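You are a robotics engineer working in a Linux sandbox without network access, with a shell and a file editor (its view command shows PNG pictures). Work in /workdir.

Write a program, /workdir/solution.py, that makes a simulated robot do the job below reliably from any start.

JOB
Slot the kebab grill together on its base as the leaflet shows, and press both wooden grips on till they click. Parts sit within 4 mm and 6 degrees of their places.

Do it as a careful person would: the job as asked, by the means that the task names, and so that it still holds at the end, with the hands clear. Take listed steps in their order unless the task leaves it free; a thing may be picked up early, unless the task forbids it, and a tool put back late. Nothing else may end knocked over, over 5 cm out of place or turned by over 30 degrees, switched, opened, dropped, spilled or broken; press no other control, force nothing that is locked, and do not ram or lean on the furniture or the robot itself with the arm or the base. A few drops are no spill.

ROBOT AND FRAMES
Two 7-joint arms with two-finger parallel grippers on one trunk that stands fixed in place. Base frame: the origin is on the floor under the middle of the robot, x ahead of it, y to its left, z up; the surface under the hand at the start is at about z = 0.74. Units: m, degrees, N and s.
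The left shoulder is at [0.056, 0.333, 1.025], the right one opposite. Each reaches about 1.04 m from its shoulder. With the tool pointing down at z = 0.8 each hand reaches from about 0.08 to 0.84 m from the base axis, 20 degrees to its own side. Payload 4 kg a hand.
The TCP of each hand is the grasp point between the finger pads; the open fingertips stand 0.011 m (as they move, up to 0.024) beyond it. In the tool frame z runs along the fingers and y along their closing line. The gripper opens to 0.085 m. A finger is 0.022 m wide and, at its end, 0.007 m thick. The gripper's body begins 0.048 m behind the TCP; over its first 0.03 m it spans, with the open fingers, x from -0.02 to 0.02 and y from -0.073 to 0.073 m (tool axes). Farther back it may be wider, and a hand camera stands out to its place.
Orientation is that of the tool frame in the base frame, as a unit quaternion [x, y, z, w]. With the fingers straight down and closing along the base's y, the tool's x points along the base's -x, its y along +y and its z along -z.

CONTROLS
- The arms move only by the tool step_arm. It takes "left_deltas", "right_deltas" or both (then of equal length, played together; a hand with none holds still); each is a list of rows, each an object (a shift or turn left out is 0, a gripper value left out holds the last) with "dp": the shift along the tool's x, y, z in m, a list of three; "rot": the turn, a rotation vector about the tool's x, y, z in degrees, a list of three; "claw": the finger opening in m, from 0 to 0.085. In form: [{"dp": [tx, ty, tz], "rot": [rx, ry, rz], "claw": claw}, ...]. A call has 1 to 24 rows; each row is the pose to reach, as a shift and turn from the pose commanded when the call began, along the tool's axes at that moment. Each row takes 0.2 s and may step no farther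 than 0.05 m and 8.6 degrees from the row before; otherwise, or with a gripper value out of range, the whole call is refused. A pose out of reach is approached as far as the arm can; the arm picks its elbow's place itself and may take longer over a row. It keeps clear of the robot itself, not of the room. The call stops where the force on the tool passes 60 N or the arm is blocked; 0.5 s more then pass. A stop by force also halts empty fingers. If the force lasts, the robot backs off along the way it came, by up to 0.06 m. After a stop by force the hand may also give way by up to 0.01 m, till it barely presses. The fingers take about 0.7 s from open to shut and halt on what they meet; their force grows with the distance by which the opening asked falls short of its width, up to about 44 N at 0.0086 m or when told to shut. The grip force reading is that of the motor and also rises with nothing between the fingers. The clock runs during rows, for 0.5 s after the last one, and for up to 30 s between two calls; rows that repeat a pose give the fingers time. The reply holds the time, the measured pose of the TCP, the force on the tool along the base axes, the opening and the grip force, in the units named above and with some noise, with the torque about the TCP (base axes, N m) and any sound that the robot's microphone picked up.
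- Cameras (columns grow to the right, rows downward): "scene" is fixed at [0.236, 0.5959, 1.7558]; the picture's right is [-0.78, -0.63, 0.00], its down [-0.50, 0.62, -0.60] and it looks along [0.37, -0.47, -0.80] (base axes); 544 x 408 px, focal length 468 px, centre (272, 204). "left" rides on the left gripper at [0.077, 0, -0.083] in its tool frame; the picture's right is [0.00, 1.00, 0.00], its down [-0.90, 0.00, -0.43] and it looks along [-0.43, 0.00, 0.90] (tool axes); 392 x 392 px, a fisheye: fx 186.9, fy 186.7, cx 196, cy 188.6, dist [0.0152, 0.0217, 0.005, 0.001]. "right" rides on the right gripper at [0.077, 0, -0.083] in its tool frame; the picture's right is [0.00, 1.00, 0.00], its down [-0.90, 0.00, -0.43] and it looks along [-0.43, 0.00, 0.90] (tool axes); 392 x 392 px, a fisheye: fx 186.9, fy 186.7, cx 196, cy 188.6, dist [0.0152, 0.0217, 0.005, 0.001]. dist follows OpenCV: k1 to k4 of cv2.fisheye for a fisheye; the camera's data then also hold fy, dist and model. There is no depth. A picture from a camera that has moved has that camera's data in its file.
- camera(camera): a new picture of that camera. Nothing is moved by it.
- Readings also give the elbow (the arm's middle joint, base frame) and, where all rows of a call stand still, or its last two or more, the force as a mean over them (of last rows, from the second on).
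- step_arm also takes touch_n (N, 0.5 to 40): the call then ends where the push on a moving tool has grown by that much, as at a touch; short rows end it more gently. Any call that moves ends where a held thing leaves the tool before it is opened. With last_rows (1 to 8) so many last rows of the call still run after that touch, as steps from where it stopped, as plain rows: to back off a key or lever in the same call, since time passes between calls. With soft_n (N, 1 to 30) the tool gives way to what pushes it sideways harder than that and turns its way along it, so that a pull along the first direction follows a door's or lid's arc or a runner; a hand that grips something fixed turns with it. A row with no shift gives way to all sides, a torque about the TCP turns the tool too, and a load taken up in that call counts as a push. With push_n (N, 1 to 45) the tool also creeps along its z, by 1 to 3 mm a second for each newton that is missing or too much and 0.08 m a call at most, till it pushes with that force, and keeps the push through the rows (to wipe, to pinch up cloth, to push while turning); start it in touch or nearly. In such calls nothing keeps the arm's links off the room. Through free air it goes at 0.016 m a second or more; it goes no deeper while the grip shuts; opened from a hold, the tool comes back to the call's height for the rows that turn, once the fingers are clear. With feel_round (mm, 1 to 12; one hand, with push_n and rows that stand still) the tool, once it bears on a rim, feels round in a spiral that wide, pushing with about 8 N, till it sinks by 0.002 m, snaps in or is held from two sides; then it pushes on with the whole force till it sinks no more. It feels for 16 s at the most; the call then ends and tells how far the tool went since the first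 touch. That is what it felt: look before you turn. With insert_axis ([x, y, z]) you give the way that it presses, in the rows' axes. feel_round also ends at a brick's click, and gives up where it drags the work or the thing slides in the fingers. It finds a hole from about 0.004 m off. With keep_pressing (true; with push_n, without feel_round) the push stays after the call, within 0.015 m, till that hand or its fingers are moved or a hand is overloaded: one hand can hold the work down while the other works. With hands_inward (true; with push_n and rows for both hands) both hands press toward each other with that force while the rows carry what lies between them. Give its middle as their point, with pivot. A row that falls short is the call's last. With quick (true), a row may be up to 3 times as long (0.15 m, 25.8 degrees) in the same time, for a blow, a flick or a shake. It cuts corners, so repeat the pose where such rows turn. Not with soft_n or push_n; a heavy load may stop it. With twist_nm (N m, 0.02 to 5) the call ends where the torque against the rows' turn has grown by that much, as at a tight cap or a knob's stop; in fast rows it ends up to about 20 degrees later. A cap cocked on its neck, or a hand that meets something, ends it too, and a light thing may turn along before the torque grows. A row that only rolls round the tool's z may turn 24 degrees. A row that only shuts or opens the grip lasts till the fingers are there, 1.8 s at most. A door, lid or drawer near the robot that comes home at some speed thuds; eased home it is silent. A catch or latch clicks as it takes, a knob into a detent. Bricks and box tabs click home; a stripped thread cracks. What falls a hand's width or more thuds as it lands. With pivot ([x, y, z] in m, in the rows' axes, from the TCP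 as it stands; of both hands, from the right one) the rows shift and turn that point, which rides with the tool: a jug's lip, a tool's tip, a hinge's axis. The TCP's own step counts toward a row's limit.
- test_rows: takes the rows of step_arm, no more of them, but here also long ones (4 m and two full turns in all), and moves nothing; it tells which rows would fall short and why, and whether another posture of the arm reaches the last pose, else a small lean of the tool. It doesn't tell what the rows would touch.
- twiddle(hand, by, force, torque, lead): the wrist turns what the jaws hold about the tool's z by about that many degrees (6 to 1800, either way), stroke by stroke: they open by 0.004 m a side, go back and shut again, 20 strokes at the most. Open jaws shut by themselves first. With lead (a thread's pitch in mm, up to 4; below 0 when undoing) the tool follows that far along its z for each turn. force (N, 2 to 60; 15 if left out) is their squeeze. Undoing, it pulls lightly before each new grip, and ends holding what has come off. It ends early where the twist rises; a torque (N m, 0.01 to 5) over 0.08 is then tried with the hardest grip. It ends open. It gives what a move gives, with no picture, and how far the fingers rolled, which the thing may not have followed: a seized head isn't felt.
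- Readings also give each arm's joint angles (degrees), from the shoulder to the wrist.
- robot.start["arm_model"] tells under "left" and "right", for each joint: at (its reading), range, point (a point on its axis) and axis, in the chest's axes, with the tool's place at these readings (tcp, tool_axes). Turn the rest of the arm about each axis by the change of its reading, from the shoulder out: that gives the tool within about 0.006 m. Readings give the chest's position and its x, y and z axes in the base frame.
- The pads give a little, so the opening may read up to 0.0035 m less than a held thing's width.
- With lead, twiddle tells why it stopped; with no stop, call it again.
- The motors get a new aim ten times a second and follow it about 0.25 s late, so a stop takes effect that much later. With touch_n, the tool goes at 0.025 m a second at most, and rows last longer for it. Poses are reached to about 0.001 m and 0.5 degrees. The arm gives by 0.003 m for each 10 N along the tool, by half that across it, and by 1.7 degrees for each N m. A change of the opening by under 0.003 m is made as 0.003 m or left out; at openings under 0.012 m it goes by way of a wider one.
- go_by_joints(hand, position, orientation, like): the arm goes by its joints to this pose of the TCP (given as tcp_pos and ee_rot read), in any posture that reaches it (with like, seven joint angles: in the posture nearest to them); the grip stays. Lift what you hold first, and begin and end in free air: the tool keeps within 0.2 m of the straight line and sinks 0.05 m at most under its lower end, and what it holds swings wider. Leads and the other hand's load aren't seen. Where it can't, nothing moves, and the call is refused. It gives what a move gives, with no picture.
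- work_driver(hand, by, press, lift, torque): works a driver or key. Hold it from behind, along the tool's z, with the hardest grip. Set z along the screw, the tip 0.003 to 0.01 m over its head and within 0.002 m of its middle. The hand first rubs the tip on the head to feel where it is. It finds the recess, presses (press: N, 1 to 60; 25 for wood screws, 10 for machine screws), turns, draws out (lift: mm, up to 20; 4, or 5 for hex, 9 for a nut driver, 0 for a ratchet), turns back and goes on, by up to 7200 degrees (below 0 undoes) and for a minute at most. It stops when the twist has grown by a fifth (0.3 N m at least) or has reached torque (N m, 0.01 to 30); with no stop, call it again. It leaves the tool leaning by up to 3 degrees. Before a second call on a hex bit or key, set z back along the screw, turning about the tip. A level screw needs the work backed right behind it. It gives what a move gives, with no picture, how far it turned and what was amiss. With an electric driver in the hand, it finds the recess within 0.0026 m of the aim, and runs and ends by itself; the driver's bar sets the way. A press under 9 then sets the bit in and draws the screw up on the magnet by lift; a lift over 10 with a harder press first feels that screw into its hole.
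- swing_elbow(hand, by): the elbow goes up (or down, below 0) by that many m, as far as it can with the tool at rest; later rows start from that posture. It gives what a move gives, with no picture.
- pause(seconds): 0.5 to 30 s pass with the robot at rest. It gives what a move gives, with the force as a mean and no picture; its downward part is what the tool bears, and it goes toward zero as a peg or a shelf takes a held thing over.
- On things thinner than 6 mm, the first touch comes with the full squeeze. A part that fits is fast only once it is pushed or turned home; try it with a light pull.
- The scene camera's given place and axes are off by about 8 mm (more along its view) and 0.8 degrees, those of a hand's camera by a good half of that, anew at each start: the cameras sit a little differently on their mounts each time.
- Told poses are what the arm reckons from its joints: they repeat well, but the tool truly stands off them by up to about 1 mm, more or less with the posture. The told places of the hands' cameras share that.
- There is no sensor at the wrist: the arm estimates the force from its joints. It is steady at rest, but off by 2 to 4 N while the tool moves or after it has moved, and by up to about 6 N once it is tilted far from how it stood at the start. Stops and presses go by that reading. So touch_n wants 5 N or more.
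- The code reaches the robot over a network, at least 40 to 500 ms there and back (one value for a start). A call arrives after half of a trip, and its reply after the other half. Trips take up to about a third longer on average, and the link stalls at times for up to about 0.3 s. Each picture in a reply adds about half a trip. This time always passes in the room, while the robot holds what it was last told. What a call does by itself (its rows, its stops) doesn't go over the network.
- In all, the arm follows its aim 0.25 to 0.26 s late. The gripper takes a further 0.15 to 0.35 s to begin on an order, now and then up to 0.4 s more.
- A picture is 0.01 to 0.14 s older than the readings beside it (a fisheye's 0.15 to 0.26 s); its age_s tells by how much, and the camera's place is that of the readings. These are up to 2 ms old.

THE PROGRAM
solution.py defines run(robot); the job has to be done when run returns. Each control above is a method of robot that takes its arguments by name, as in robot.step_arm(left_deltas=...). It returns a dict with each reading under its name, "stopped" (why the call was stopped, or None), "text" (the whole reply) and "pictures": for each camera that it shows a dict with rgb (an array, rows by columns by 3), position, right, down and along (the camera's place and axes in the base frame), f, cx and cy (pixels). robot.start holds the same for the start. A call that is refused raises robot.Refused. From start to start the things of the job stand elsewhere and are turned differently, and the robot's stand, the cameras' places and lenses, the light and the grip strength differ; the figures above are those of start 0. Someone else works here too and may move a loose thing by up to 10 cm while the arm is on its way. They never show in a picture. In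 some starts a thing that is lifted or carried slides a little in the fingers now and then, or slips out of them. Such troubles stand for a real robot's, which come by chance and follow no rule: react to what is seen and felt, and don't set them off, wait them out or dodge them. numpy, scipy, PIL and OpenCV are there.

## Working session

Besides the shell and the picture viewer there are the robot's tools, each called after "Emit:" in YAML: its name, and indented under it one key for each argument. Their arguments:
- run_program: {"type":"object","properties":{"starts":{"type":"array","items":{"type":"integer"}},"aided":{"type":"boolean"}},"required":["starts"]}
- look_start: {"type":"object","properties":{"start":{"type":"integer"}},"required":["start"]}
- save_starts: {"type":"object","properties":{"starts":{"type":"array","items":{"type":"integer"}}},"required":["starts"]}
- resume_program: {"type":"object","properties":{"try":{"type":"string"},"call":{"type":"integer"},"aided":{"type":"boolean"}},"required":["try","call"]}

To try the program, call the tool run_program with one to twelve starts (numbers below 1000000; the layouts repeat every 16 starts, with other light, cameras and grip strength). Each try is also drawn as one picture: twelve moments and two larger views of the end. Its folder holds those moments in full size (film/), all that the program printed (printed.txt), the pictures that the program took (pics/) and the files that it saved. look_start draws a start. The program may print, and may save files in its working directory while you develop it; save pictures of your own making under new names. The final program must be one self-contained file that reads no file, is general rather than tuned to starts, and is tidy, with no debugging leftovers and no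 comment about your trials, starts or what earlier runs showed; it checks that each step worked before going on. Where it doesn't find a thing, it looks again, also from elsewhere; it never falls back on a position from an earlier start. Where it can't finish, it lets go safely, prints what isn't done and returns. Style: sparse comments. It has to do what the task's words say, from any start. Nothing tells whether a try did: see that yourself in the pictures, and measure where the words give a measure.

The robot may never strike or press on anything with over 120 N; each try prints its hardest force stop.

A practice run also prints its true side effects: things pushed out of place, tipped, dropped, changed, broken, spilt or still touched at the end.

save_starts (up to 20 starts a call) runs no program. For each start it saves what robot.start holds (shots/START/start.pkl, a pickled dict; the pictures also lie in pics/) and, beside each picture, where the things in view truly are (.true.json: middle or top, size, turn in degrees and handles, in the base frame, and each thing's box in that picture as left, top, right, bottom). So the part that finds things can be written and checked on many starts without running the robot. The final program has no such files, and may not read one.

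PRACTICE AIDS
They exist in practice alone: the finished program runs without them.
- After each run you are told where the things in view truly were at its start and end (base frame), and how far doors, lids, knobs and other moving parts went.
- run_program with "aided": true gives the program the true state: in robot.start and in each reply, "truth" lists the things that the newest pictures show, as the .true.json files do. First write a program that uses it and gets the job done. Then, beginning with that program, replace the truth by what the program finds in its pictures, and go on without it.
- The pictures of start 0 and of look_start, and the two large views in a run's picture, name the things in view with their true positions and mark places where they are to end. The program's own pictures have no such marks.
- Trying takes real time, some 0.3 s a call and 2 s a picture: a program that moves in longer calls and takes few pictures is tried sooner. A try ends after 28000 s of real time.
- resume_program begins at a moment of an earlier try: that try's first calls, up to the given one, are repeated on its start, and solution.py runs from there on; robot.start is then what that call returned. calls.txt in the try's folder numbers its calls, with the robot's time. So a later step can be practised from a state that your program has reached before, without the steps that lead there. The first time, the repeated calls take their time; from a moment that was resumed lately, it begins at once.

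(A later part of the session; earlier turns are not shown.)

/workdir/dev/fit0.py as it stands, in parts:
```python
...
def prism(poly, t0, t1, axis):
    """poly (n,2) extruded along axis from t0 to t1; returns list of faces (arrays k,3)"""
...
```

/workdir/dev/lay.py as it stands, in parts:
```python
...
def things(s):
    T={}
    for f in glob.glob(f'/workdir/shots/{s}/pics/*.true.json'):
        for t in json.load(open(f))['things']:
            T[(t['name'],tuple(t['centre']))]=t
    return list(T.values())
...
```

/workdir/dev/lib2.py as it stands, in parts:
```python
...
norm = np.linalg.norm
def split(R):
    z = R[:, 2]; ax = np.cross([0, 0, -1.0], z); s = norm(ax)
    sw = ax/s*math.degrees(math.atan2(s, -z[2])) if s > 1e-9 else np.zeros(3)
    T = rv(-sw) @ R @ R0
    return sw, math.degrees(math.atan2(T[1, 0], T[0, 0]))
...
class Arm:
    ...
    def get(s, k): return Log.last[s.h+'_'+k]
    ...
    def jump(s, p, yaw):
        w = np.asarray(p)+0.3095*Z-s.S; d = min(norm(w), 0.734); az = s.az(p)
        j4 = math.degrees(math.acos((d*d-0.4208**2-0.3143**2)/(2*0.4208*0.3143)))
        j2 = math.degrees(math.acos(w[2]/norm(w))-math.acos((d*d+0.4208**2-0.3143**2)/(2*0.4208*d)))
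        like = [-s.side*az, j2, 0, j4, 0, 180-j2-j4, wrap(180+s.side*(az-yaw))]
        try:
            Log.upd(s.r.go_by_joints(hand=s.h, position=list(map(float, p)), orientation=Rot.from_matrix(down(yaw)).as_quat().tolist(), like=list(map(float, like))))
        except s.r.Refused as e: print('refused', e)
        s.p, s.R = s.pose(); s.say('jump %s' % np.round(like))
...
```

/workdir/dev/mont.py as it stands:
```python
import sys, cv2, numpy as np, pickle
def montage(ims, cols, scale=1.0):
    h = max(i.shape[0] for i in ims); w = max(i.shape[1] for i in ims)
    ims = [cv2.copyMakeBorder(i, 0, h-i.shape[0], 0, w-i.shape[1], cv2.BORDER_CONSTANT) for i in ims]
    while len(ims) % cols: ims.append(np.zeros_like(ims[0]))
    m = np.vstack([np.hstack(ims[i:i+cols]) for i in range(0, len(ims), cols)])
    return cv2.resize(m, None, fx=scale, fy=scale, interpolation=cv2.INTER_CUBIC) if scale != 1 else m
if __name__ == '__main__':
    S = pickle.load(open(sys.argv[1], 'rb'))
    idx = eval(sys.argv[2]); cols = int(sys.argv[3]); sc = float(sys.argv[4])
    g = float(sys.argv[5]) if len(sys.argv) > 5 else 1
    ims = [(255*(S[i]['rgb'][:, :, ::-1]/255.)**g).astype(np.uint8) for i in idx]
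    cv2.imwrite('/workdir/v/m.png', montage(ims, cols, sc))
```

View /workdir/v/m.png

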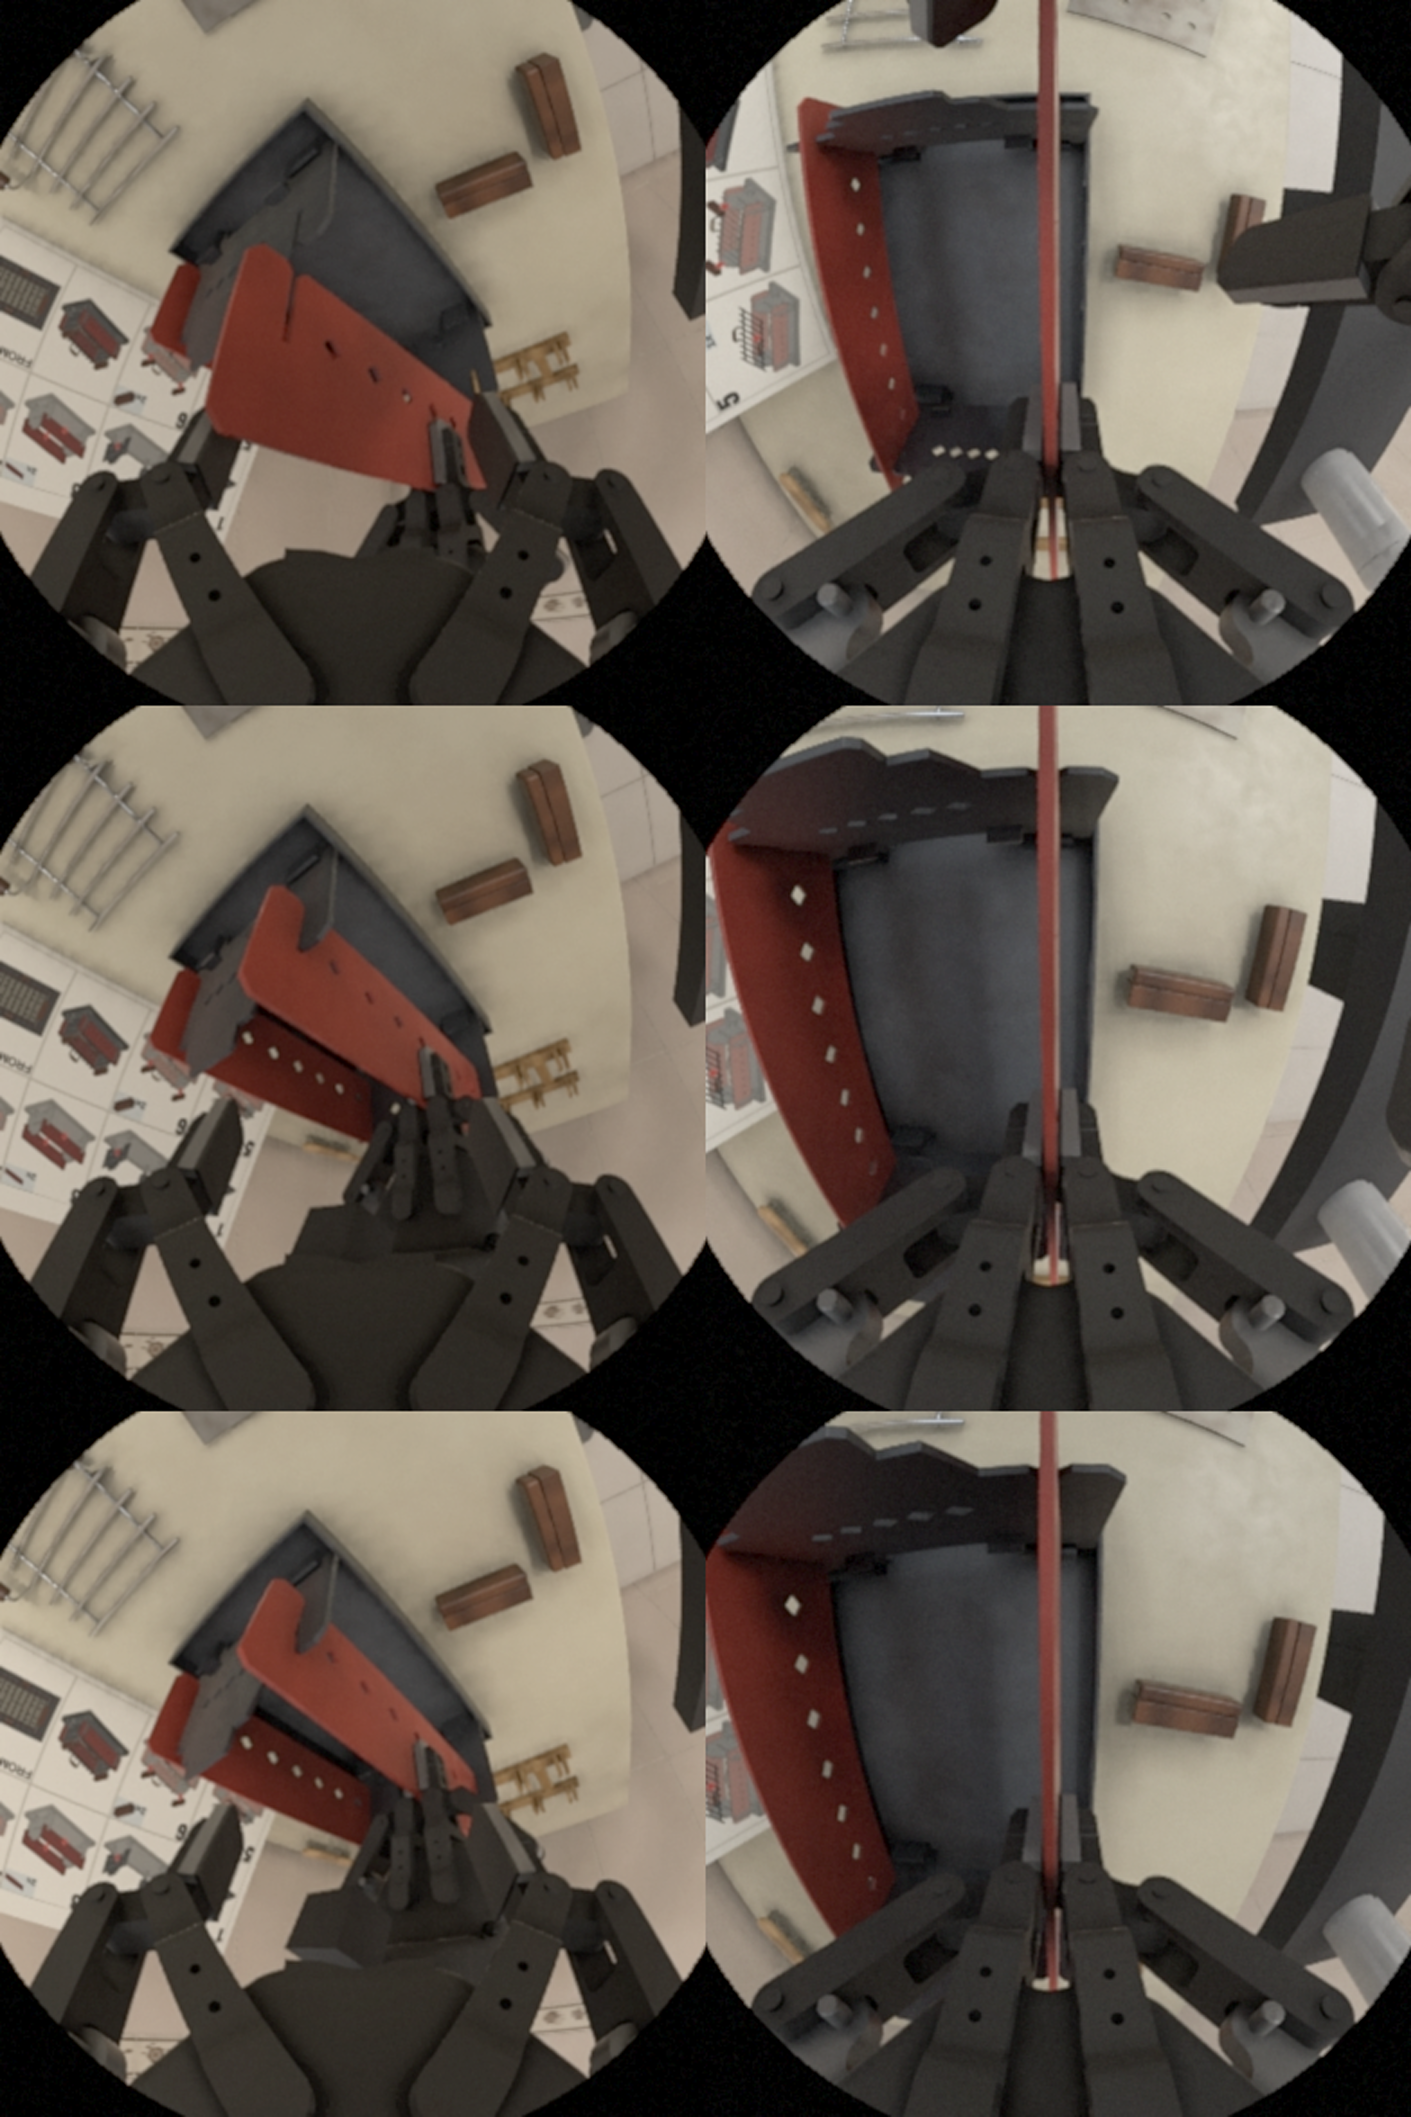

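```bash
cd /workdir; python3 - <<'E'
import sys; sys.path.insert(0,'dev')
import cv2,pickle
from mont import montage
ims=[pickle.load(open(f'shots/{k}/start.pkl','rb'))['pictures']['left' if k%2 else 'right']['rgb'][:300,:,::-1] for k in range(8,32)]
cv2.imwrite('v/m.png',montage(ims,4,1.0))
E
```

```text
(no output)
```

View /workdir/v/m.png

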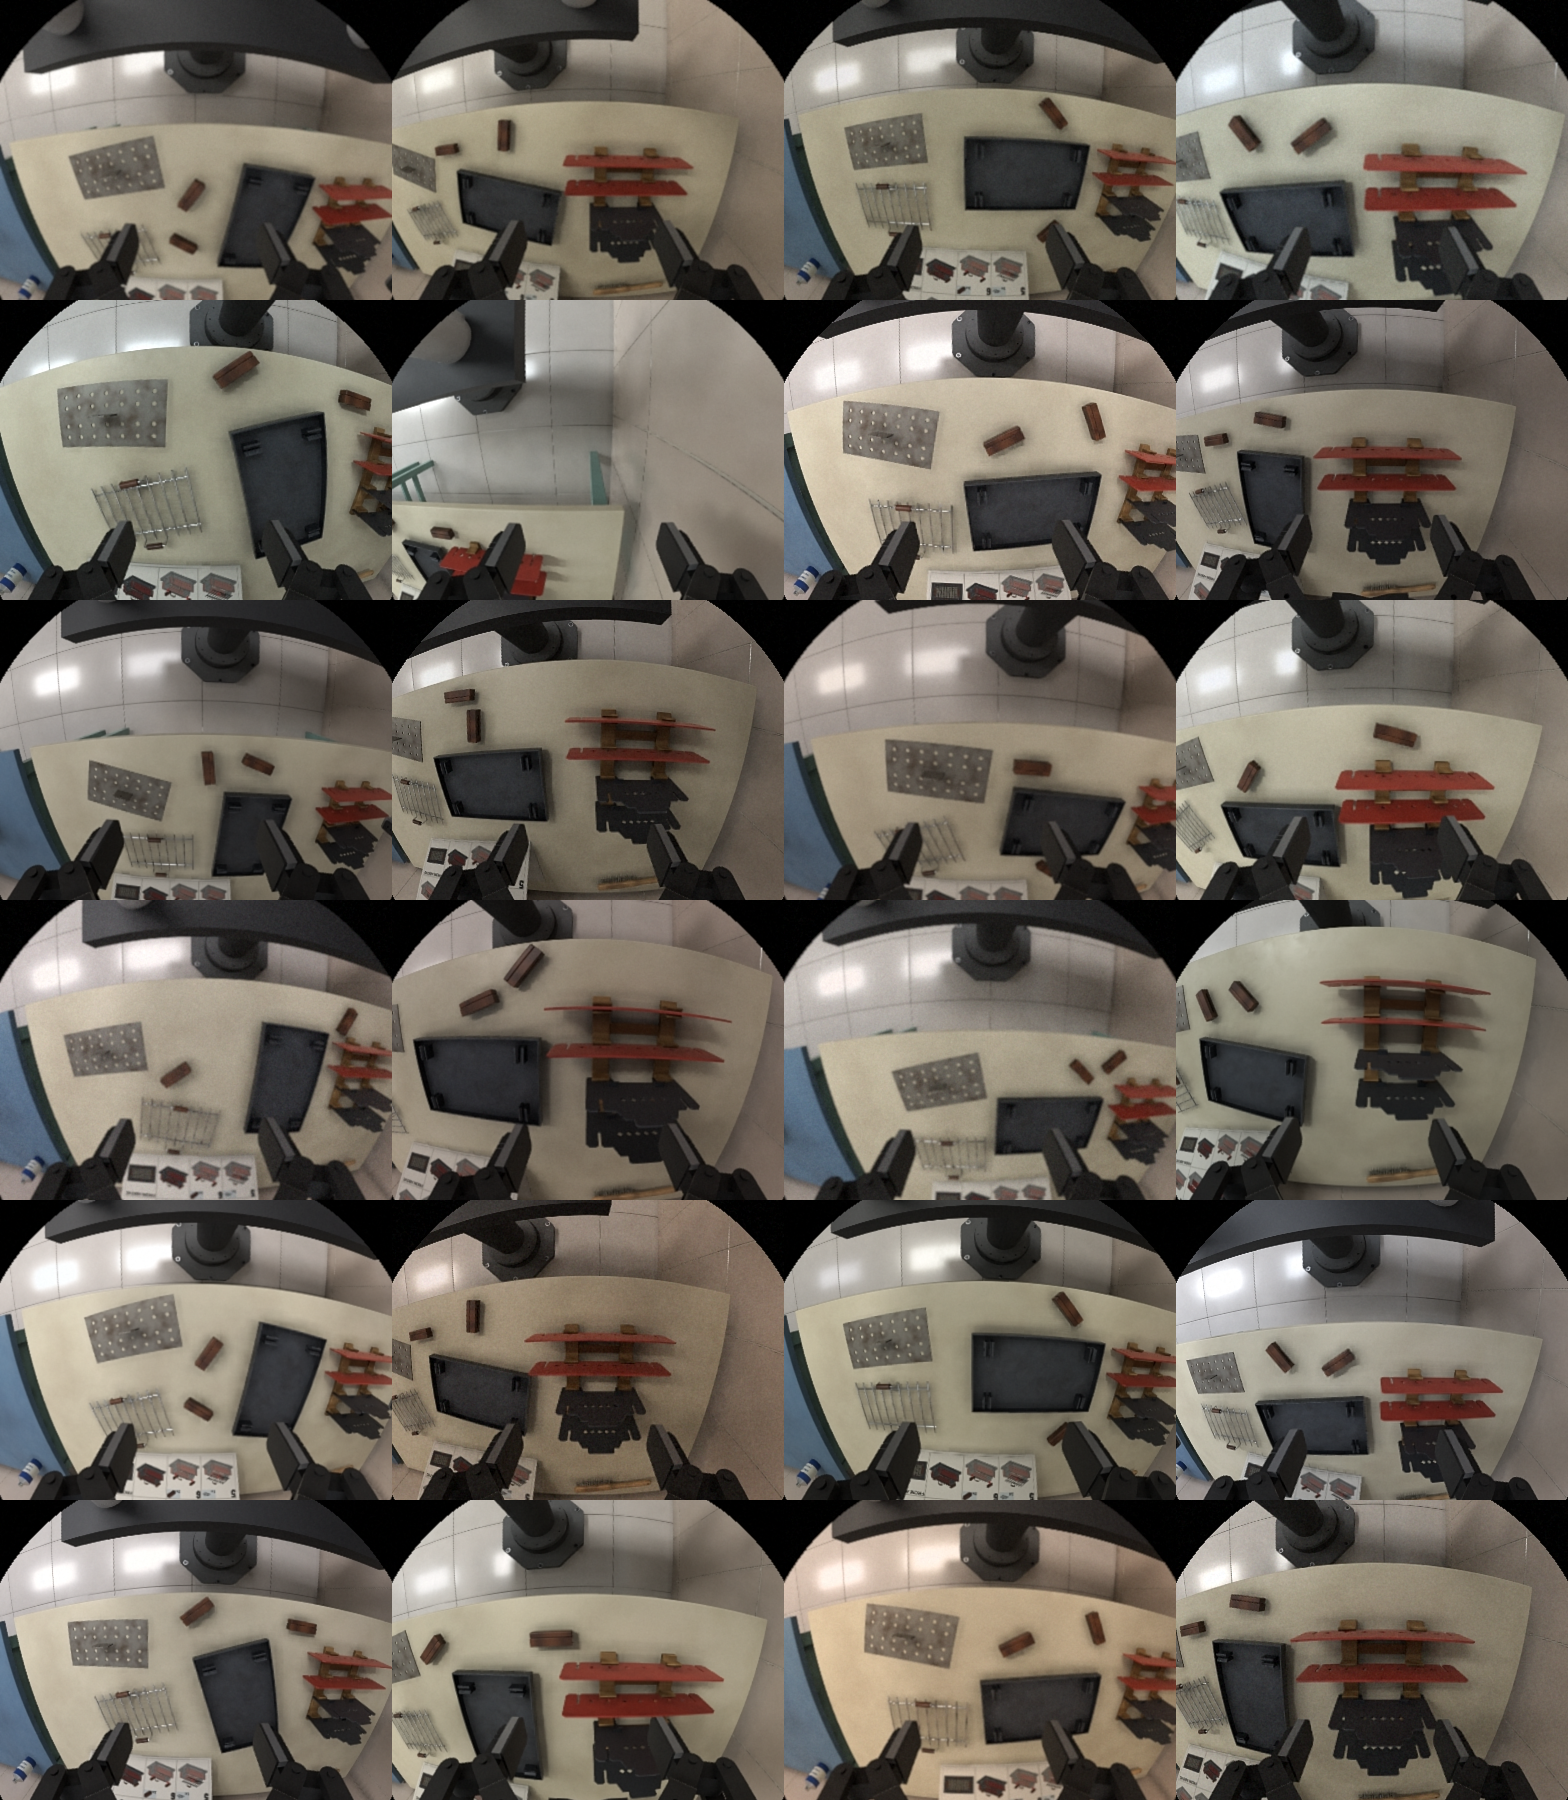

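```bash
cd /workdir; mkdir -p src; cat > src/a_geom.py <<'E'
"""Builds the slot-together kebab grill: end plates, side plates, charcoal plate, grid, grips."""
import itertools
import math

import cv2
import numpy as np
from numpy.linalg import norm
from scipy.spatial.transform import Rotation

TABLE = 0.74
X, Y, Z = np.eye(3)
MM = 0.001


def rv(v):
    return cv2.Rodrigues(np.radians(np.asarray(v, float)))[0]


def rz(deg):
    return rv(deg * Z)


def rotvec(R):
    return Rotation.from_matrix(R).as_rotvec(degrees=True)


def wrap(a, period=360.0):
    return (a + period / 2) % period - period / 2


def heading(v):
    return math.degrees(math.atan2(v[1], v[0]))


def angle(a, b):
    return math.degrees(math.atan2(norm(np.cross(a, b)), a @ b))


def at(p, z):
    return np.array([p[0], p[1], z])


def lattice(*axes):
    return np.stack(np.meshgrid(*axes, indexing='ij'), -1).reshape(-1, len(axes)).astype(float)


class Pose:
    def __init__(self, t=(0, 0, 0), R=np.eye(3)):
        self.t, self.R = np.array(t, float), np.array(R, float)

    def __mul__(self, other):
        return Pose(self(other.t), self.R @ other.R)

    def __call__(self, points):
        return np.asarray(points) @ self.R.T + self.t

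    def inv(self):
        return Pose(-self.R.T @ self.t, self.R.T)

    def shifted(self, d):
        return Pose(self.t + d, self.R)

    @property
    def yaw(self):
        return heading(self.R[:, 0])

    @property
    def tilt(self):
        return angle(self.R[:, 2], Z)


def flat(x, y, z, yaw=0.0):
    return Pose([x, y, z], rz(yaw))


HALF_TURN = flat(0, 0, 0, 180)


E
python3 - <<'E'
import sys; sys.path.insert(0,'/workdir/dev')
import pickle,cv2,numpy as np
from cam import *
from mont import montage
S=pickle.load(open('/workdir/runs/011_start1/shots.pkl','rb'))
for i,d in enumerate(S): print(i,d['cam'][0],d['tag'],end=' | ')
E
cat dev/e3.py | head -60
```

```text
0 l  | 1 l grill end plate | 2 l grill base | 3 l over | 4 l placed | 5 l grill end plate | 6 l grill base | 7 l over | 8 l placed | 9 l grill side plate | 10 l grill base | 11 l over | 12 l placed | 13 l grill side plate | 14 l grill base | 15 l over | 16 l placed | 17 r charcoal plate | 18 r charcoal plate | 19 r grill base | 20 r over | 21 r placed | 22 r wire grid | 23 r wire grid | 24 r grill base | 25 r over | 26 r placed | 27 r  | 28 r wooden grip | 29 r wooden grip | 30 r ends | 31 s stood | 32 r wooden grip | 33 r wooden grip | 34 r grill base | 35 r tongue | 36 r over | 37 r pressed | 38 r free | 39 r done | 40 r  | 41 r wooden grip | 42 r wooden grip | 43 r ends | 44 s stood | 45 r wooden grip | 46 r wooden grip | 47 r grill base | 48 r tongue | 49 r over | 50 r pressed | 51 r free | 52 r done | 53 s end | def run(robot):
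    b = Rb(robot); h = 'left'
    b.move('right', [0.45, -0.35, 1.05], down(-90))
    p = np.array([0.6, 0.1, 0.98]); R = down(90)
    b.move(h, p, R)
    cmd = [p.copy(), R.copy()]
    def go(q, n=1, hold=0, **kw):
        d = R.T @ (q-cmd[0])
        rows = [{'dp': (d*min(i, n)/n).tolist()} for i in range(1, n+1+hold)]
        b.upd(robot.step_arm(left_deltas=rows, **kw)); cmd[0] = q.copy()
        show('go %s n%d h%d' % (((q-p)*1000).round(1), n, hold))
    def show(t):
        e, a = b.err(h, cmd[0], R); print('%5.1f' % b.last['time'], t.ljust(36), e.round(2), a.round(2), b.last['left_ft_force'])
    def wait(s):
        b.upd(robot.pause(seconds=s)); show('pause %.1f' % s)
    show('start'); wait(0.5); wait(0.5); wait(2)
    for d in ([0.03, 0, 0], [0, 0.03, 0], [0, 0, 0.05], [0, 0, -0.03]):
        go(p+d, 2); wait(0.5); go(p, 2); wait(0.5); wait(1)
    for ax in range(3):
        for k in (1, 2, 3, 2, 1, 0, -1, 0):
            go(p+np.eye(3)[ax]*k*0.0004)
    for k in range(1, 8): go(p-[0, 0, 0.005*k], 2)
    go(p, 3); wait(1)
    for t in (3, 4, 5, 6):
        go(p-[0, 0, 0.06], 12, touch_n=t); cmd[0] = b.pose(h)[0]; go(p, 3, 2)
```

```bash
cd /workdir; python3 dev/mont.py runs/011_start1/shots.pkl "[1,2,3,8,18,20,23,25,29,30,33,36]" 4 1.2 0.75
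```

```text
(no output)
```

View /workdir/v/m.png

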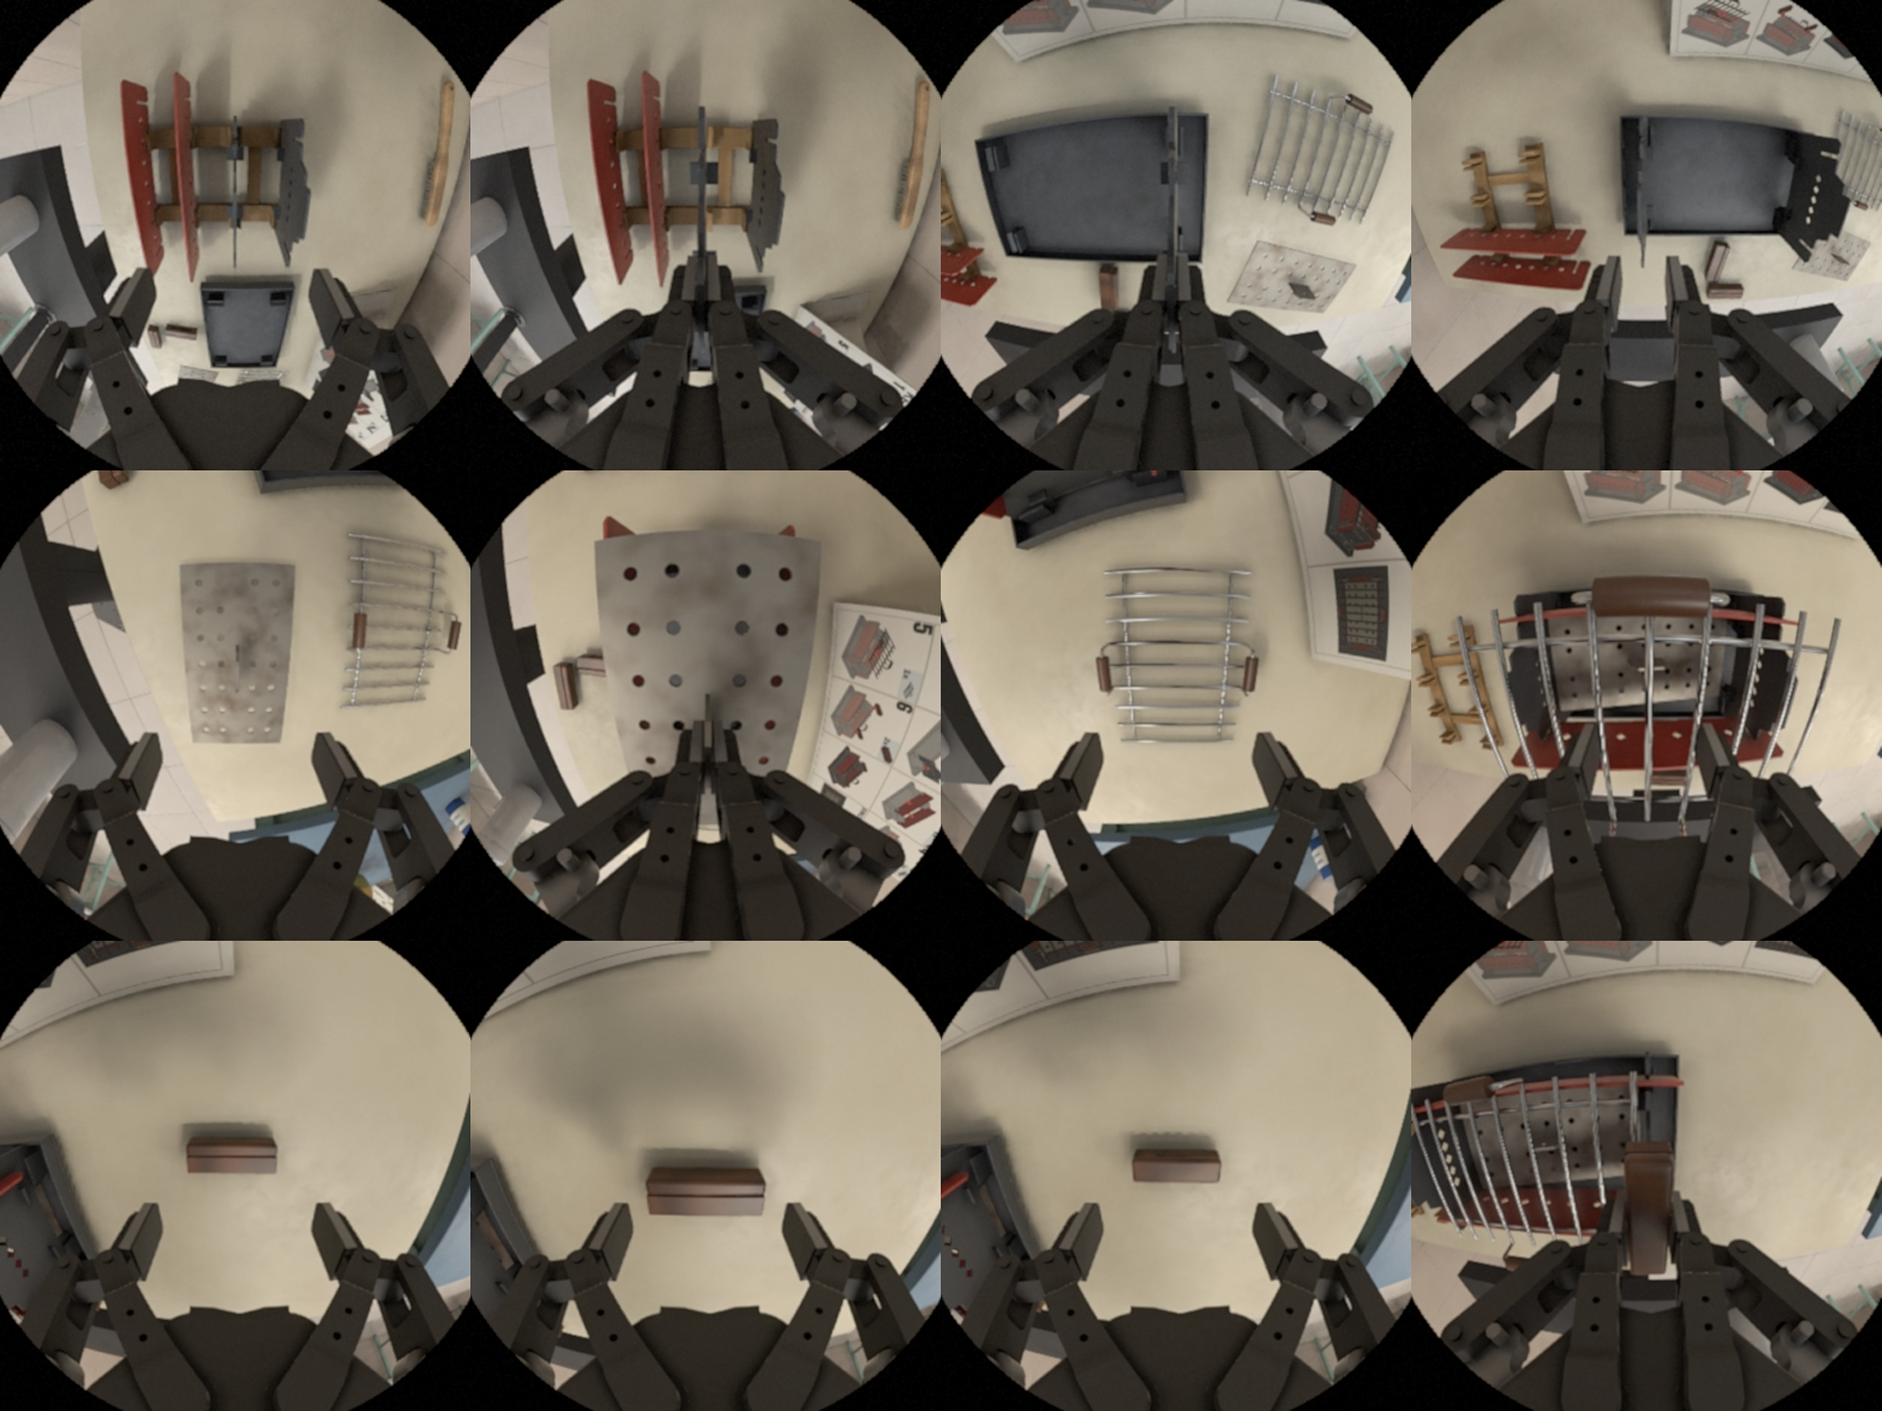

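```bash
cd /workdir; cat > src/b_shapes.py <<'E'
# Shapes, in mm. Each part stands on z = 0 as it is fitted, and the fingers close along its y.

def mirrored(half):
    return list(half) + [(-u, v) for u, v in half[::-1]]


def rectangle(u0, u1, v0, v1):
    return [(u0, v0), (u1, v0), (u1, v1), (u0, v1)]


def circle(u, v, r, n=12):
    return [(u + r * math.cos(a), v + r * math.sin(a)) for a in np.arange(n) * 2 * math.pi / n]


class Prism:
    def __init__(self, outline, axis, lo, hi):
        self.outline, self.axis = np.array(outline, float) * MM, axis
        self.lo, self.hi = lo * MM, hi * MM
        a, b = (np.insert(self.outline, axis, end, 1) for end in (self.lo, self.hi))
        u, v = self.outline.T
        d = np.roll(self.outline, -1, 0) - self.outline
        out = d[:, ::-1] * [1, -1] * np.sign(u @ np.roll(v, -1) - v @ np.roll(u, -1))
        side = np.insert(out / norm(out, axis=1, keepdims=True), axis, 0, 1)
        cap = np.tile(np.eye(3)[axis], (len(a), 1))
        # Each edge: its two ends and the normals of the two faces that meet in it.
        self.edges = np.concatenate([np.stack(e, 1) for e in (
            (a, np.roll(a, -1, 0), -cap, side), (b, np.roll(b, -1, 0), cap, side),
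            (a, b, np.roll(side, 1, 0), side))])
        self.corners = np.concatenate([a, b])

    def blocks(self, eye, points):
        """Which of the sight lines from eye to points pass through the prism."""
        k, d = self.axis, points - eye
        with np.errstate(divide='ignore', invalid='ignore'):
            ta, tb = (self.lo - eye[k]) / d[:, k], (self.hi - eye[k]) / d[:, k]
            t0 = np.maximum(np.minimum(ta, tb), 0)
            t1 = np.minimum(np.maximum(ta, tb), 1 - 0.7 * MM / norm(d, axis=1))
            d = np.delete(d, k, 1)[:, None]
            a = self.outline - np.delete(eye, k)
            e = np.roll(a, -1, 0) - a
            det = d[..., 0] * e[:, 1] - d[..., 1] * e[:, 0]
            t = (a[:, 0] * e[:, 1] - a[:, 1] * e[:, 0]) / det
            s = (a[:, 0] * d[..., 1] - a[:, 1] * d[..., 0]) / det
            beyond = (s >= 0) & (s < 1) & (t > t0[:, None])
            return (t0 < t1) & ((beyond.sum(1) % 2 == 1) | (beyond & (t < t1[:, None])).any(1))


def block(x0, x1, y0, y1, z0, z1):
    return Prism(rectangle(x0, x1, y0, y1), 2, z0, z1)


class Shape:
    """colour is relative to the table's; hold is the TCP's height on the part; thick its width there."""

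    def __init__(self, name, colour, prisms, hold=0.0, thick=0.0, solids=None, box=None):
        self.name, self.colour = name, np.array(colour)
        self.edges = np.concatenate([p.edges for p in prisms])
        self.solids = prisms if solids is None else solids
        corners = (box.corners if box else np.concatenate([p.corners for p in prisms]))
        self.lo, self.hi = corners.min(0), corners.max(0)
        self.corners = lattice(*zip(self.lo, self.hi))
        self.middle = (self.lo + self.hi) / 2
        self.hold, self.thick = hold * MM, thick * MM


DARK, RED, GREY, BROWN = (0.24, 0.26, 0.32), (0.62, 0.2, 0.2), (0.62, 0.62, 0.68), (0.45, 0.3, 0.27)
BASE = Shape('base', DARK, [block(-150, 150, -90, 90, 6.5, 30)], solids=[
    block(-150, 150, y, y + 2.7, 6.5, 30) for y in (-90, 87.3)] + [
    block(x, x + 2.7, -90, 90, 6.5, 30) for x in (-150, 147.3)] + [block(-150, 150, -90, 90, 6.5, 12)])
END = Shape('end plate', DARK, [Prism(mirrored([
    (36, 22), (42, 0), (86, 0), (86, 107), (79, 114), (71, 114), (67, 110), (67, 80), (63, 80), (63, 110),
    (59, 114), (45, 114), (36, 134), (25, 134), (25, 150)]), 1, -1.5, 1.5)], 134, 3)
SIDE = Shape('side plate', RED, [Prism(mirrored([
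    (109, 0), (112.8, 4), (112.8, 40), (117.2, 40), (117.2, 4), (121, 0), (133, 0), (140, 7), (140, 73),
    (133, 80)]), 1, -1.5, 1.5)], 64, 3)
COAL = Shape('charcoal plate', GREY, [block(-111, 111, -60, 60, 0, 3)], 36, 3,
             box=block(-111, 111, -60, 60, 0, 42))
GRID = Shape('wire grid', BROWN, [Prism(circle(x, 32.5, 6.5), 1, -18.5, 18.5) for x in (-77, 77)], 22.5, 56.5,
             box=block(-83.5, 83.5, -108, 108, 0, 39))
GRIP = Shape('wooden grip', BROWN, [Prism(mirrored([(11, 0), (11, 22), (9.8, 24.8), (7, 26)]), 0, -38, 38)], 27.5, 22)

# Places in the frame of the base.
PLACES = {END: [flat(x * MM, 0, 12 * MM, 90) for x in (-115, 115)],
          SIDE: [flat(0, y * MM, 52 * MM) for y in (-65, 65)],
          COAL: [flat(0, 0, 55 * MM)],
          GRID: [flat(0, 0, 128.3 * MM, 90)],
          GRIP: [flat(x * MM, 0, 147 * MM, 90) for x in (-115, 115)]}


def fingertip(gap):
    """How far the fingertips stand beyond the TCP at this opening."""
    return math.sqrt(0.057 ** 2 - (gap / 2 - 0.0051) ** 2) - 0.032


def hand_hulls(gap):
    """The gripper as convex pieces in the tool frame."""
    h, tip = gap / 2 / MM, fingertip(gap) / MM
    pieces = [lattice((-20, 20), (-35, 35), (-48, -70)), lattice((-38, 38), (-42, 42), (-72, -160)),
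              lattice((-46, 46), (-46, 46), (-160, -350))]
    for s in ([1, 1, 1], [1, -1, 1]):
        pieces.append(s * np.concatenate([lattice((-11, 11), (h, h + 8), [tip]),
                                          lattice((-13, 13), (h, h + 15), [tip - 45])]))
        pieces.append(s * np.concatenate([lattice((-20, 20), (h, h + 22), [tip - 42]),
                                          lattice((-20, 20), (5, 58 + 0.35 * h), (-60, -100))]))
    return [p * MM for p in pieces] + [lattice((40, 105), (-22, 22), (-75, -125)) * MM]


E
cat > src/c_sight.py <<'E'
# Cameras and model fitting

CAMERA_AXES = np.array([[0, -0.9026, -0.4305], [1, 0, 0], [0, -0.4305, 0.9026]])
CAMERA = Pose([0.077, 0, -0.083], CAMERA_AXES / norm(CAMERA_AXES, axis=0))


class Link:
    """A pose that a fit may vary; slack is its spread along (mm) and about (degrees) its own axes."""

    def __init__(self, pose, slack=(0,) * 6):
        self.prior, self.pose = pose, pose
        self.sigma = np.array(slack, float) * [MM, MM, MM, 1, 1, 1]
        self.x = np.zeros(6)

    def set(self, x):
        self.x = x
        d = x * self.sigma
        self.pose = self.prior * Pose(d[:3], rv(d[3:]))


def frames(chain):
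    return list(itertools.accumulate((link.pose for link in chain), Pose.__mul__))


class Body:
    def __init__(self, shape, *chain):
        self.shape, self.chain = shape, chain
        self.seen = self.matched = 0

    @property
    def pose(self):
        return frames(self.chain)[-1]

    @property
    def score(self):
        return self.matched / (self.seen + 4)


def sample(image, uv):
    uv = np.asarray(uv, np.float32)
    return cv2.remap(image, uv[..., 0], uv[..., 1], cv2.INTER_LINEAR)


class View:
    """One picture of a hand camera. hands lists (tool pose, opening), the camera's own hand first."""

    def __init__(self, picture, mount, hands, table_colour=None):
        self.lens = picture['f'], picture['fy'], picture['cx'] - 0.5, picture['cy'] - 0.5, picture['dist']
        axes = np.stack([picture['right'], picture['down'], picture['along']], 1)
        told = Pose(picture['position'], Rotation.from_matrix(axes).as_matrix())
        self.tool = Link(told * CAMERA.inv(), (0.6, 0.6, 0.6, 0.12, 0.12, 0.12))
        self.chain = self.tool, mount
        rgb = np.asarray(picture['rgb'], np.float32)
        self.clear = self.unblocked(rgb.shape[:2], hands)
        self.image = cv2.GaussianBlur(rgb, (0, 0), 0.6)
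        self.image /= self.table_colour() if table_colour is None else table_colour

    @property
    def pose(self):
        return frames(self.chain)[-1]

    def project(self, points):
        fx, fy, cx, cy, k = self.lens
        q = self.pose.inv()(points)
        r = np.hypot(q[..., 0], q[..., 1]) + 1e-12
        a = np.arctan2(r, q[..., 2])
        b = np.minimum(a, 1.4) ** 2
        scale = a * (1 + b * (k[0] + b * (k[1] + b * (k[2] + b * k[3])))) / r
        return np.stack([fx * q[..., 0] * scale + cx, fy * q[..., 1] * scale + cy], -1)

    def unblocked(self, size, hands):
        mask = np.zeros(size, np.uint8)
        for n, (tool, gap) in enumerate(hands):
            for hull in hand_hulls(gap)[:None if n else -1]:
                mix = np.linspace(0, 1, 5)[:, None, None, None]
                points = tool(hull[:, None] * mix + hull * (1 - mix)).reshape(-1, 3)
                points = points[self.pose.inv()(points)[:, 2] > 0.005]
                if len(points) > 2:
                    cv2.fillConvexPoly(mask, cv2.convexHull(self.project(points).astype(np.int32)), 1)
        rows, columns = np.indices(size)
        mask[np.hypot(columns - self.lens[2], rows - self.lens[3]) > 208] = 1
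        mask[[0, -1]] = mask[:, [0, -1]] = 1
        return 1 - cv2.dilate(mask, np.ones((9, 9))).astype(np.float32)

    def shows(self, uv):
        return sample(self.clear, uv.reshape(1, -1, 2)).reshape(uv.shape[:-1]) > 0.99

    def table_colour(self):
        uv = self.project(lattice(np.arange(0.42, 0.85, 0.01), np.arange(-0.5, 0.5, 0.01), [TABLE]))
        colours = sample(self.image, uv[self.shows(uv)][None])[0]
        light = colours.sum(1)
        return np.median(colours[light > 0.8 * np.percentile(light, 85)], 0)

    def hidden(self, points, bodies):
        out = np.zeros(len(points), bool)
        for body in bodies:
            back = body.pose.inv()
            eye, local = back(self.pose.t), back(points)
            for solid in body.shape.solids:
                out |= solid.blocks(eye, local)
        return out

    def outline(self, body, bodies):
        """Points on the body's visible outline (its own frame), their pixels and outward normals."""
        pose = body.pose
        a, b, n1, n2 = body.shape.edges.transpose(1, 0, 2)
        sight = a - pose.inv()(self.pose.t)
        rim = ((sight * n1).sum(1) < 0) != ((sight * n2).sum(1) < 0)
        pixels = np.minimum(norm(self.project(pose(a)) - self.project(pose(b)), axis=1), 400)
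        count = (pixels / 3).astype(int) * rim
        i = np.repeat(np.arange(len(a)), count)
        if not len(i):
            return np.zeros((0, 3)), np.zeros((0, 2)), np.zeros((0, 2))
        part = (np.arange(len(i)) - (np.cumsum(count) - count)[i] + 1) / (count[i] + 1)
        points = a[i] + part[:, None] * (b - a)[i]
        uv = self.project(pose(points))
        along = self.project(pose(points + 1e-4 * (b - a)[i])) - uv
        normal = along[:, ::-1] * [1, -1] / (norm(along, axis=1, keepdims=True) + 1e-15)
        outward = self.project(pose(points + 1e-5 * (n1 + n2)[i])) - uv
        normal *= np.sign((outward * normal).sum(1))[:, None]
        keep = self.shows(uv) & ~self.hidden(pose(points), bodies)
        return points[keep], uv[keep], normal[keep]

    def find_edges(self, uv, normal, reach, colour):
        """Along each normal: offset and strength of the step from colour to the background."""
        s = np.arange(-reach - 1, reach + 3.01, 0.25)
        line = uv[:, None] + s[:, None] * normal[:, None]
        across = (normal[:, ::-1] * [1, -1])[:, None]
        profile = sum(sample(self.image, line + k * across) for k in (-1, 0, 1)) / 3
        contrast = profile[:, -3:].mean(1) - colour
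        size = norm(contrast, axis=1)
        step = ((profile[:, 6:] - profile[:, :-6]) * contrast[:, None]).sum(2) / (size[:, None] + 1e-6)
        s = s[3:-3]
        peak = np.zeros(step.shape, bool)
        peak[:, 1:-1] = (step[:, 1:-1] >= step[:, :-2]) & (step[:, 1:-1] > step[:, 2:])
        k = np.argmax(step * peak * (abs(s) <= reach) * np.exp(-0.5 * (s / reach) ** 2), 1)
        i = np.arange(len(k))
        near = np.clip(k[:, None] + np.arange(-4, 5), 0, len(s) - 1)
        weight = np.maximum(step[i[:, None], near] - 0.75 * step[i, k][:, None], 0) + 1e-9
        return (weight * s[near]).sum(1) / weight.sum(1), step[i, k] * peak[i, k], size


def fit(views, bodies, others=(), reaches=(6, 4, 2.5, 2)):
    """Moves all links of the views and bodies till the outlines lie on the pictures' edges."""
    links = [k for k in dict.fromkeys(k for o in (*views, *bodies) for k in o.chain) if k.sigma.any()]
    column = {k: slice(6 * i, 6 * i + 6) for i, k in enumerate(links)}
    for reach in reaches:
        matches = []
        for body in bodies:
            body.seen = body.matched = 0
            for view in views:
                points, uv, normal = view.outline(body, [*bodies, *others])
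                if len(points):
                    offset, strength, contrast = view.find_edges(uv, normal, reach, body.shape.colour)
                    ok = (strength > 0.045) & (contrast > 0.15)
                    body.seen += (contrast > 0.15).sum()
                    body.matched += (ok & (abs(offset) < 1)).sum()
                    matches.append((view, body, points[ok], (uv + offset[:, None] * normal)[ok], normal[ok],
                                    np.minimum(strength[ok] / 0.2, 1)))
        for _ in range(3):
            H, g = np.eye(6 * len(links)), np.concatenate([k.x for k in links])
            for view, body, points, target, normal, weight in matches:
                P = body.pose(points)
                uv = view.project(P)
                error = ((uv - target) * normal).sum(1)
                slope = ((view.project(P + 1e-5 * np.eye(3)[:, None]) - uv) * normal).sum(2).T / 1e-5
                J = np.zeros((len(P), len(g)))
                for sign, chain in ((1, body.chain), (-1, view.chain)):
                    for link, frame in zip(chain, frames(chain)):
                        if link in column:
                            turn = np.radians(np.cross(P - frame.t, slope))
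                            J[:, column[link]] += sign * np.hstack([slope @ frame.R, turn @ frame.R]) * link.sigma
                w = weight / (1 + (error / max(reach / 5, 0.4)) ** 2) / 0.6 ** 2
                H += J.T @ (J * w[:, None])
                g += J.T @ (w * error)
            step = np.linalg.solve(H, g)
            for link in links:
                link.set(link.x - step[column[link]])
    spread = np.sqrt(np.diag(np.linalg.inv(H)))
    for link in links:
        link.spread = spread[column[link]] * link.sigma


E
cat > dev/util.py <<'E'
import sys,pickle,json,glob,cv2,numpy as np
sys.path.insert(0,'/workdir/dev')
from mont import montage
np.set_printoptions(suppress=True,linewidth=200,precision=4)
def load_src(names='abc'):
    g={}
    for f in sorted(glob.glob('/workdir/src/*.py')):
        if f.split('/')[-1][0] in names: exec(compile(open(f).read(),f,'exec'),g)
    return g
globals().update({k:v for k,v in load_src('abcd').items() if not k.startswith('__')})
NAMES={'grill base':BASE,'grill end plate':END,'grill side plate':SIDE,'charcoal plate':COAL,'wire grid':GRID,'wooden grip':GRIP}
def true_pose(t):
    sh=NAMES[t['name']]; c=np.array(t['centre'])
    if sh is BASE: return flat(c[0],c[1],0.74,t['yaw'])
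    R=rz(t['yaw']+(90 if sh in(END,GRID,GRIP) else 0))
    if sh is GRIP and t['tilt']>45: R=rz(t['yaw'])@rv([0,90,0])@rz(90)
    return Pose(c-R@sh.middle,R)
def hands_of(state,cam):
    hs=[cam,'left' if cam=='right' else 'right']
    return [(Pose(state[h+'_tcp_pos'],Rotation.from_quat(state[h+'_ee_rot']).as_matrix()),state[h+'_finger_gap']) for h in hs]
def start_view(k,cam,mount=None):
    d=pickle.load(open(f'/workdir/shots/{k}/start.pkl','rb'))
    v=View(d['pictures'][cam],mount or Link(CAMERA,(3,3,3,.5,.5,.5)),hands_of(d,cam)); v.rgb=d['pictures'][cam]['rgb']
    from lay import things
    v.truth=[t for t in things(k) if t['name'] in NAMES]
    return v
def shot_view(d,mount):
    v=View(d,mount,hands_of(d['state'],d['cam'])); v.rgb=d['rgb']; v.truth=[t for t in (d.get('truth') or []) if t['name'] in NAMES]; return v
def draw(v,bodies,s=3,g=0.7,crop=None):
    im=(255*(v.rgb[:,:,::-1]/255.)**g).astype(np.uint8)
    im=cv2.resize(im,None,fx=s,fy=s,interpolation=cv2.INTER_CUBIC)
    m=cv2.resize(v.clear,None,fx=s,fy=s,interpolation=cv2.INTER_NEAREST).astype(np.uint8)
    cv2.drawContours(im,cv2.findContours(m,cv2.RETR_LIST,cv2.CHAIN_APPROX_NONE)[0],-1,(255,128,0),1)
    for b in bodies:
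        P,uv,n=v.outline(b,bodies)
        if not len(P): continue
        off,st,co=v.find_edges(uv,n,2,b.shape.colour)
        for p,o,a,c in zip(uv,off,st,co):
            u=np.round((p+0.5)*s-0.5).astype(int)
            col=(0,255,255) if c<=0.15 else (0,255,0) if (a>0.045 and abs(o)<1) else (255,0,255)
            cv2.rectangle(im,tuple(map(int,u)),tuple(map(int,u+(s>2))),col,-1)
    return im[:int(300*s)] if crop is None else im[int(crop[2]*s):int(crop[3]*s),int(crop[0]*s):int(crop[1]*s)]
E
cat > dev/t1.py <<'E'
from util import *
import time
ims=[]
for k,cam in [(8,'right'),(11,'left'),(21,'left'),(28,'right')]:
    v=start_view(k,cam); t0=time.time()
    B=[Body(NAMES[t['name']],Link(true_pose(t),(.5,.5,.3,.1,.1,.4))) for t in v.truth]
    fit([v],B,reaches=(8,6,4,2.5,2,2))
    print(k,time.time()-t0,(v.chain[1].x*v.chain[1].sigma*[1e3,1e3,1e3,1,1,1]).round(2),[(b.shape.name[:4],b.seen,round(b.score,2)) for b in B])
    ims.append(draw(v,B,2.4))
cv2.imwrite('/workdir/v/m.png',montage(ims,2))
E
cd dev; python3 t1.py; cat ../shots/*/pics/000_scene.true.json | grep -o '"grill base"[^}]*foot_top_z": \[[0-9., ]*' | sed 's/.*foot_top_z//' | sort | uniq -c
```

```text
8 0.11523771286010742 [-1.35 -5.02 -9.99 -0.34  0.24 -0.11] [('base', np.int64(87), np.float64(0.96)), ('end ', np.int64(37), np.float64(0.63)), ('end ', np.int64(6), np.float64(0.5)), ('side', np.int64(47), np.float64(0.61)), ('side', np.int64(53), np.float64(0.58)), ('char', np.int64(87), np.float64(0.96)), ('wire', np.int64(0), np.float64(0.0)), ('wood', np.int64(19), np.float64(0.83)), ('wood', np.int64(27), np.float64(0.87))]
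11 0.13189315795898438 [-1.59 -3.12  0.59  0.21 -0.19  0.25] [('base', np.int64(98), np.float64(0.89)), ('end ', np.int64(48), np.float64(0.58)), ('end ', np.int64(18), np.float64(0.82)), ('side', np.int64(112), np.float64(0.89)), ('side', np.int64(104), np.float64(0.85)), ('char', np.int64(29), np.float64(0.88)), ('wire', np.int64(8), np.float64(0.67)), ('wood', np.int64(34), np.float64(0.87)), ('wood', np.int64(31), np.float64(0.89))]
21 0.14798784255981445 [-3.57 -2.55  1.6  -0.21 -0.35 -0.06] [('base', np.int64(105), np.float64(0.95)), ('end ', np.int64(74), np.float64(0.82)), ('end ', np.int64(40), np.float64(0.7)), ('side', np.int64(120), np.float64(0.85)), ('side', np.int64(117), np.float64(0.83)), ('char', np.int64(14), np.float64(0.78)), ('wire', 0, 0.0), ('wood', np.int64(38), np.float64(0.9)), ('wood', np.int64(31), np.float64(0.89))]
28 0.23897647857666016 [ 0.8  -2.42 -5.19 -0.12  0.05 -0.17] [('base', np.int64(89), np.float64(0.96)), ('end ', np.int64(37), np.float64(0.71)), ('end ', np.int64(33), np.float64(0.7)), ('side', np.int64(54), np.float64(0.71)), ('side', np.int64(55), np.float64(0.75)), ('char', np.int64(81), np.float64(0.95)), ('wire', np.int64(9), np.float64(0.69)), ('wood', np.int64(22), np.float64(0.85)), ('wood', np.int64(28), np.float64(0.84))]
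     32 ": [0.74, 0.776
```

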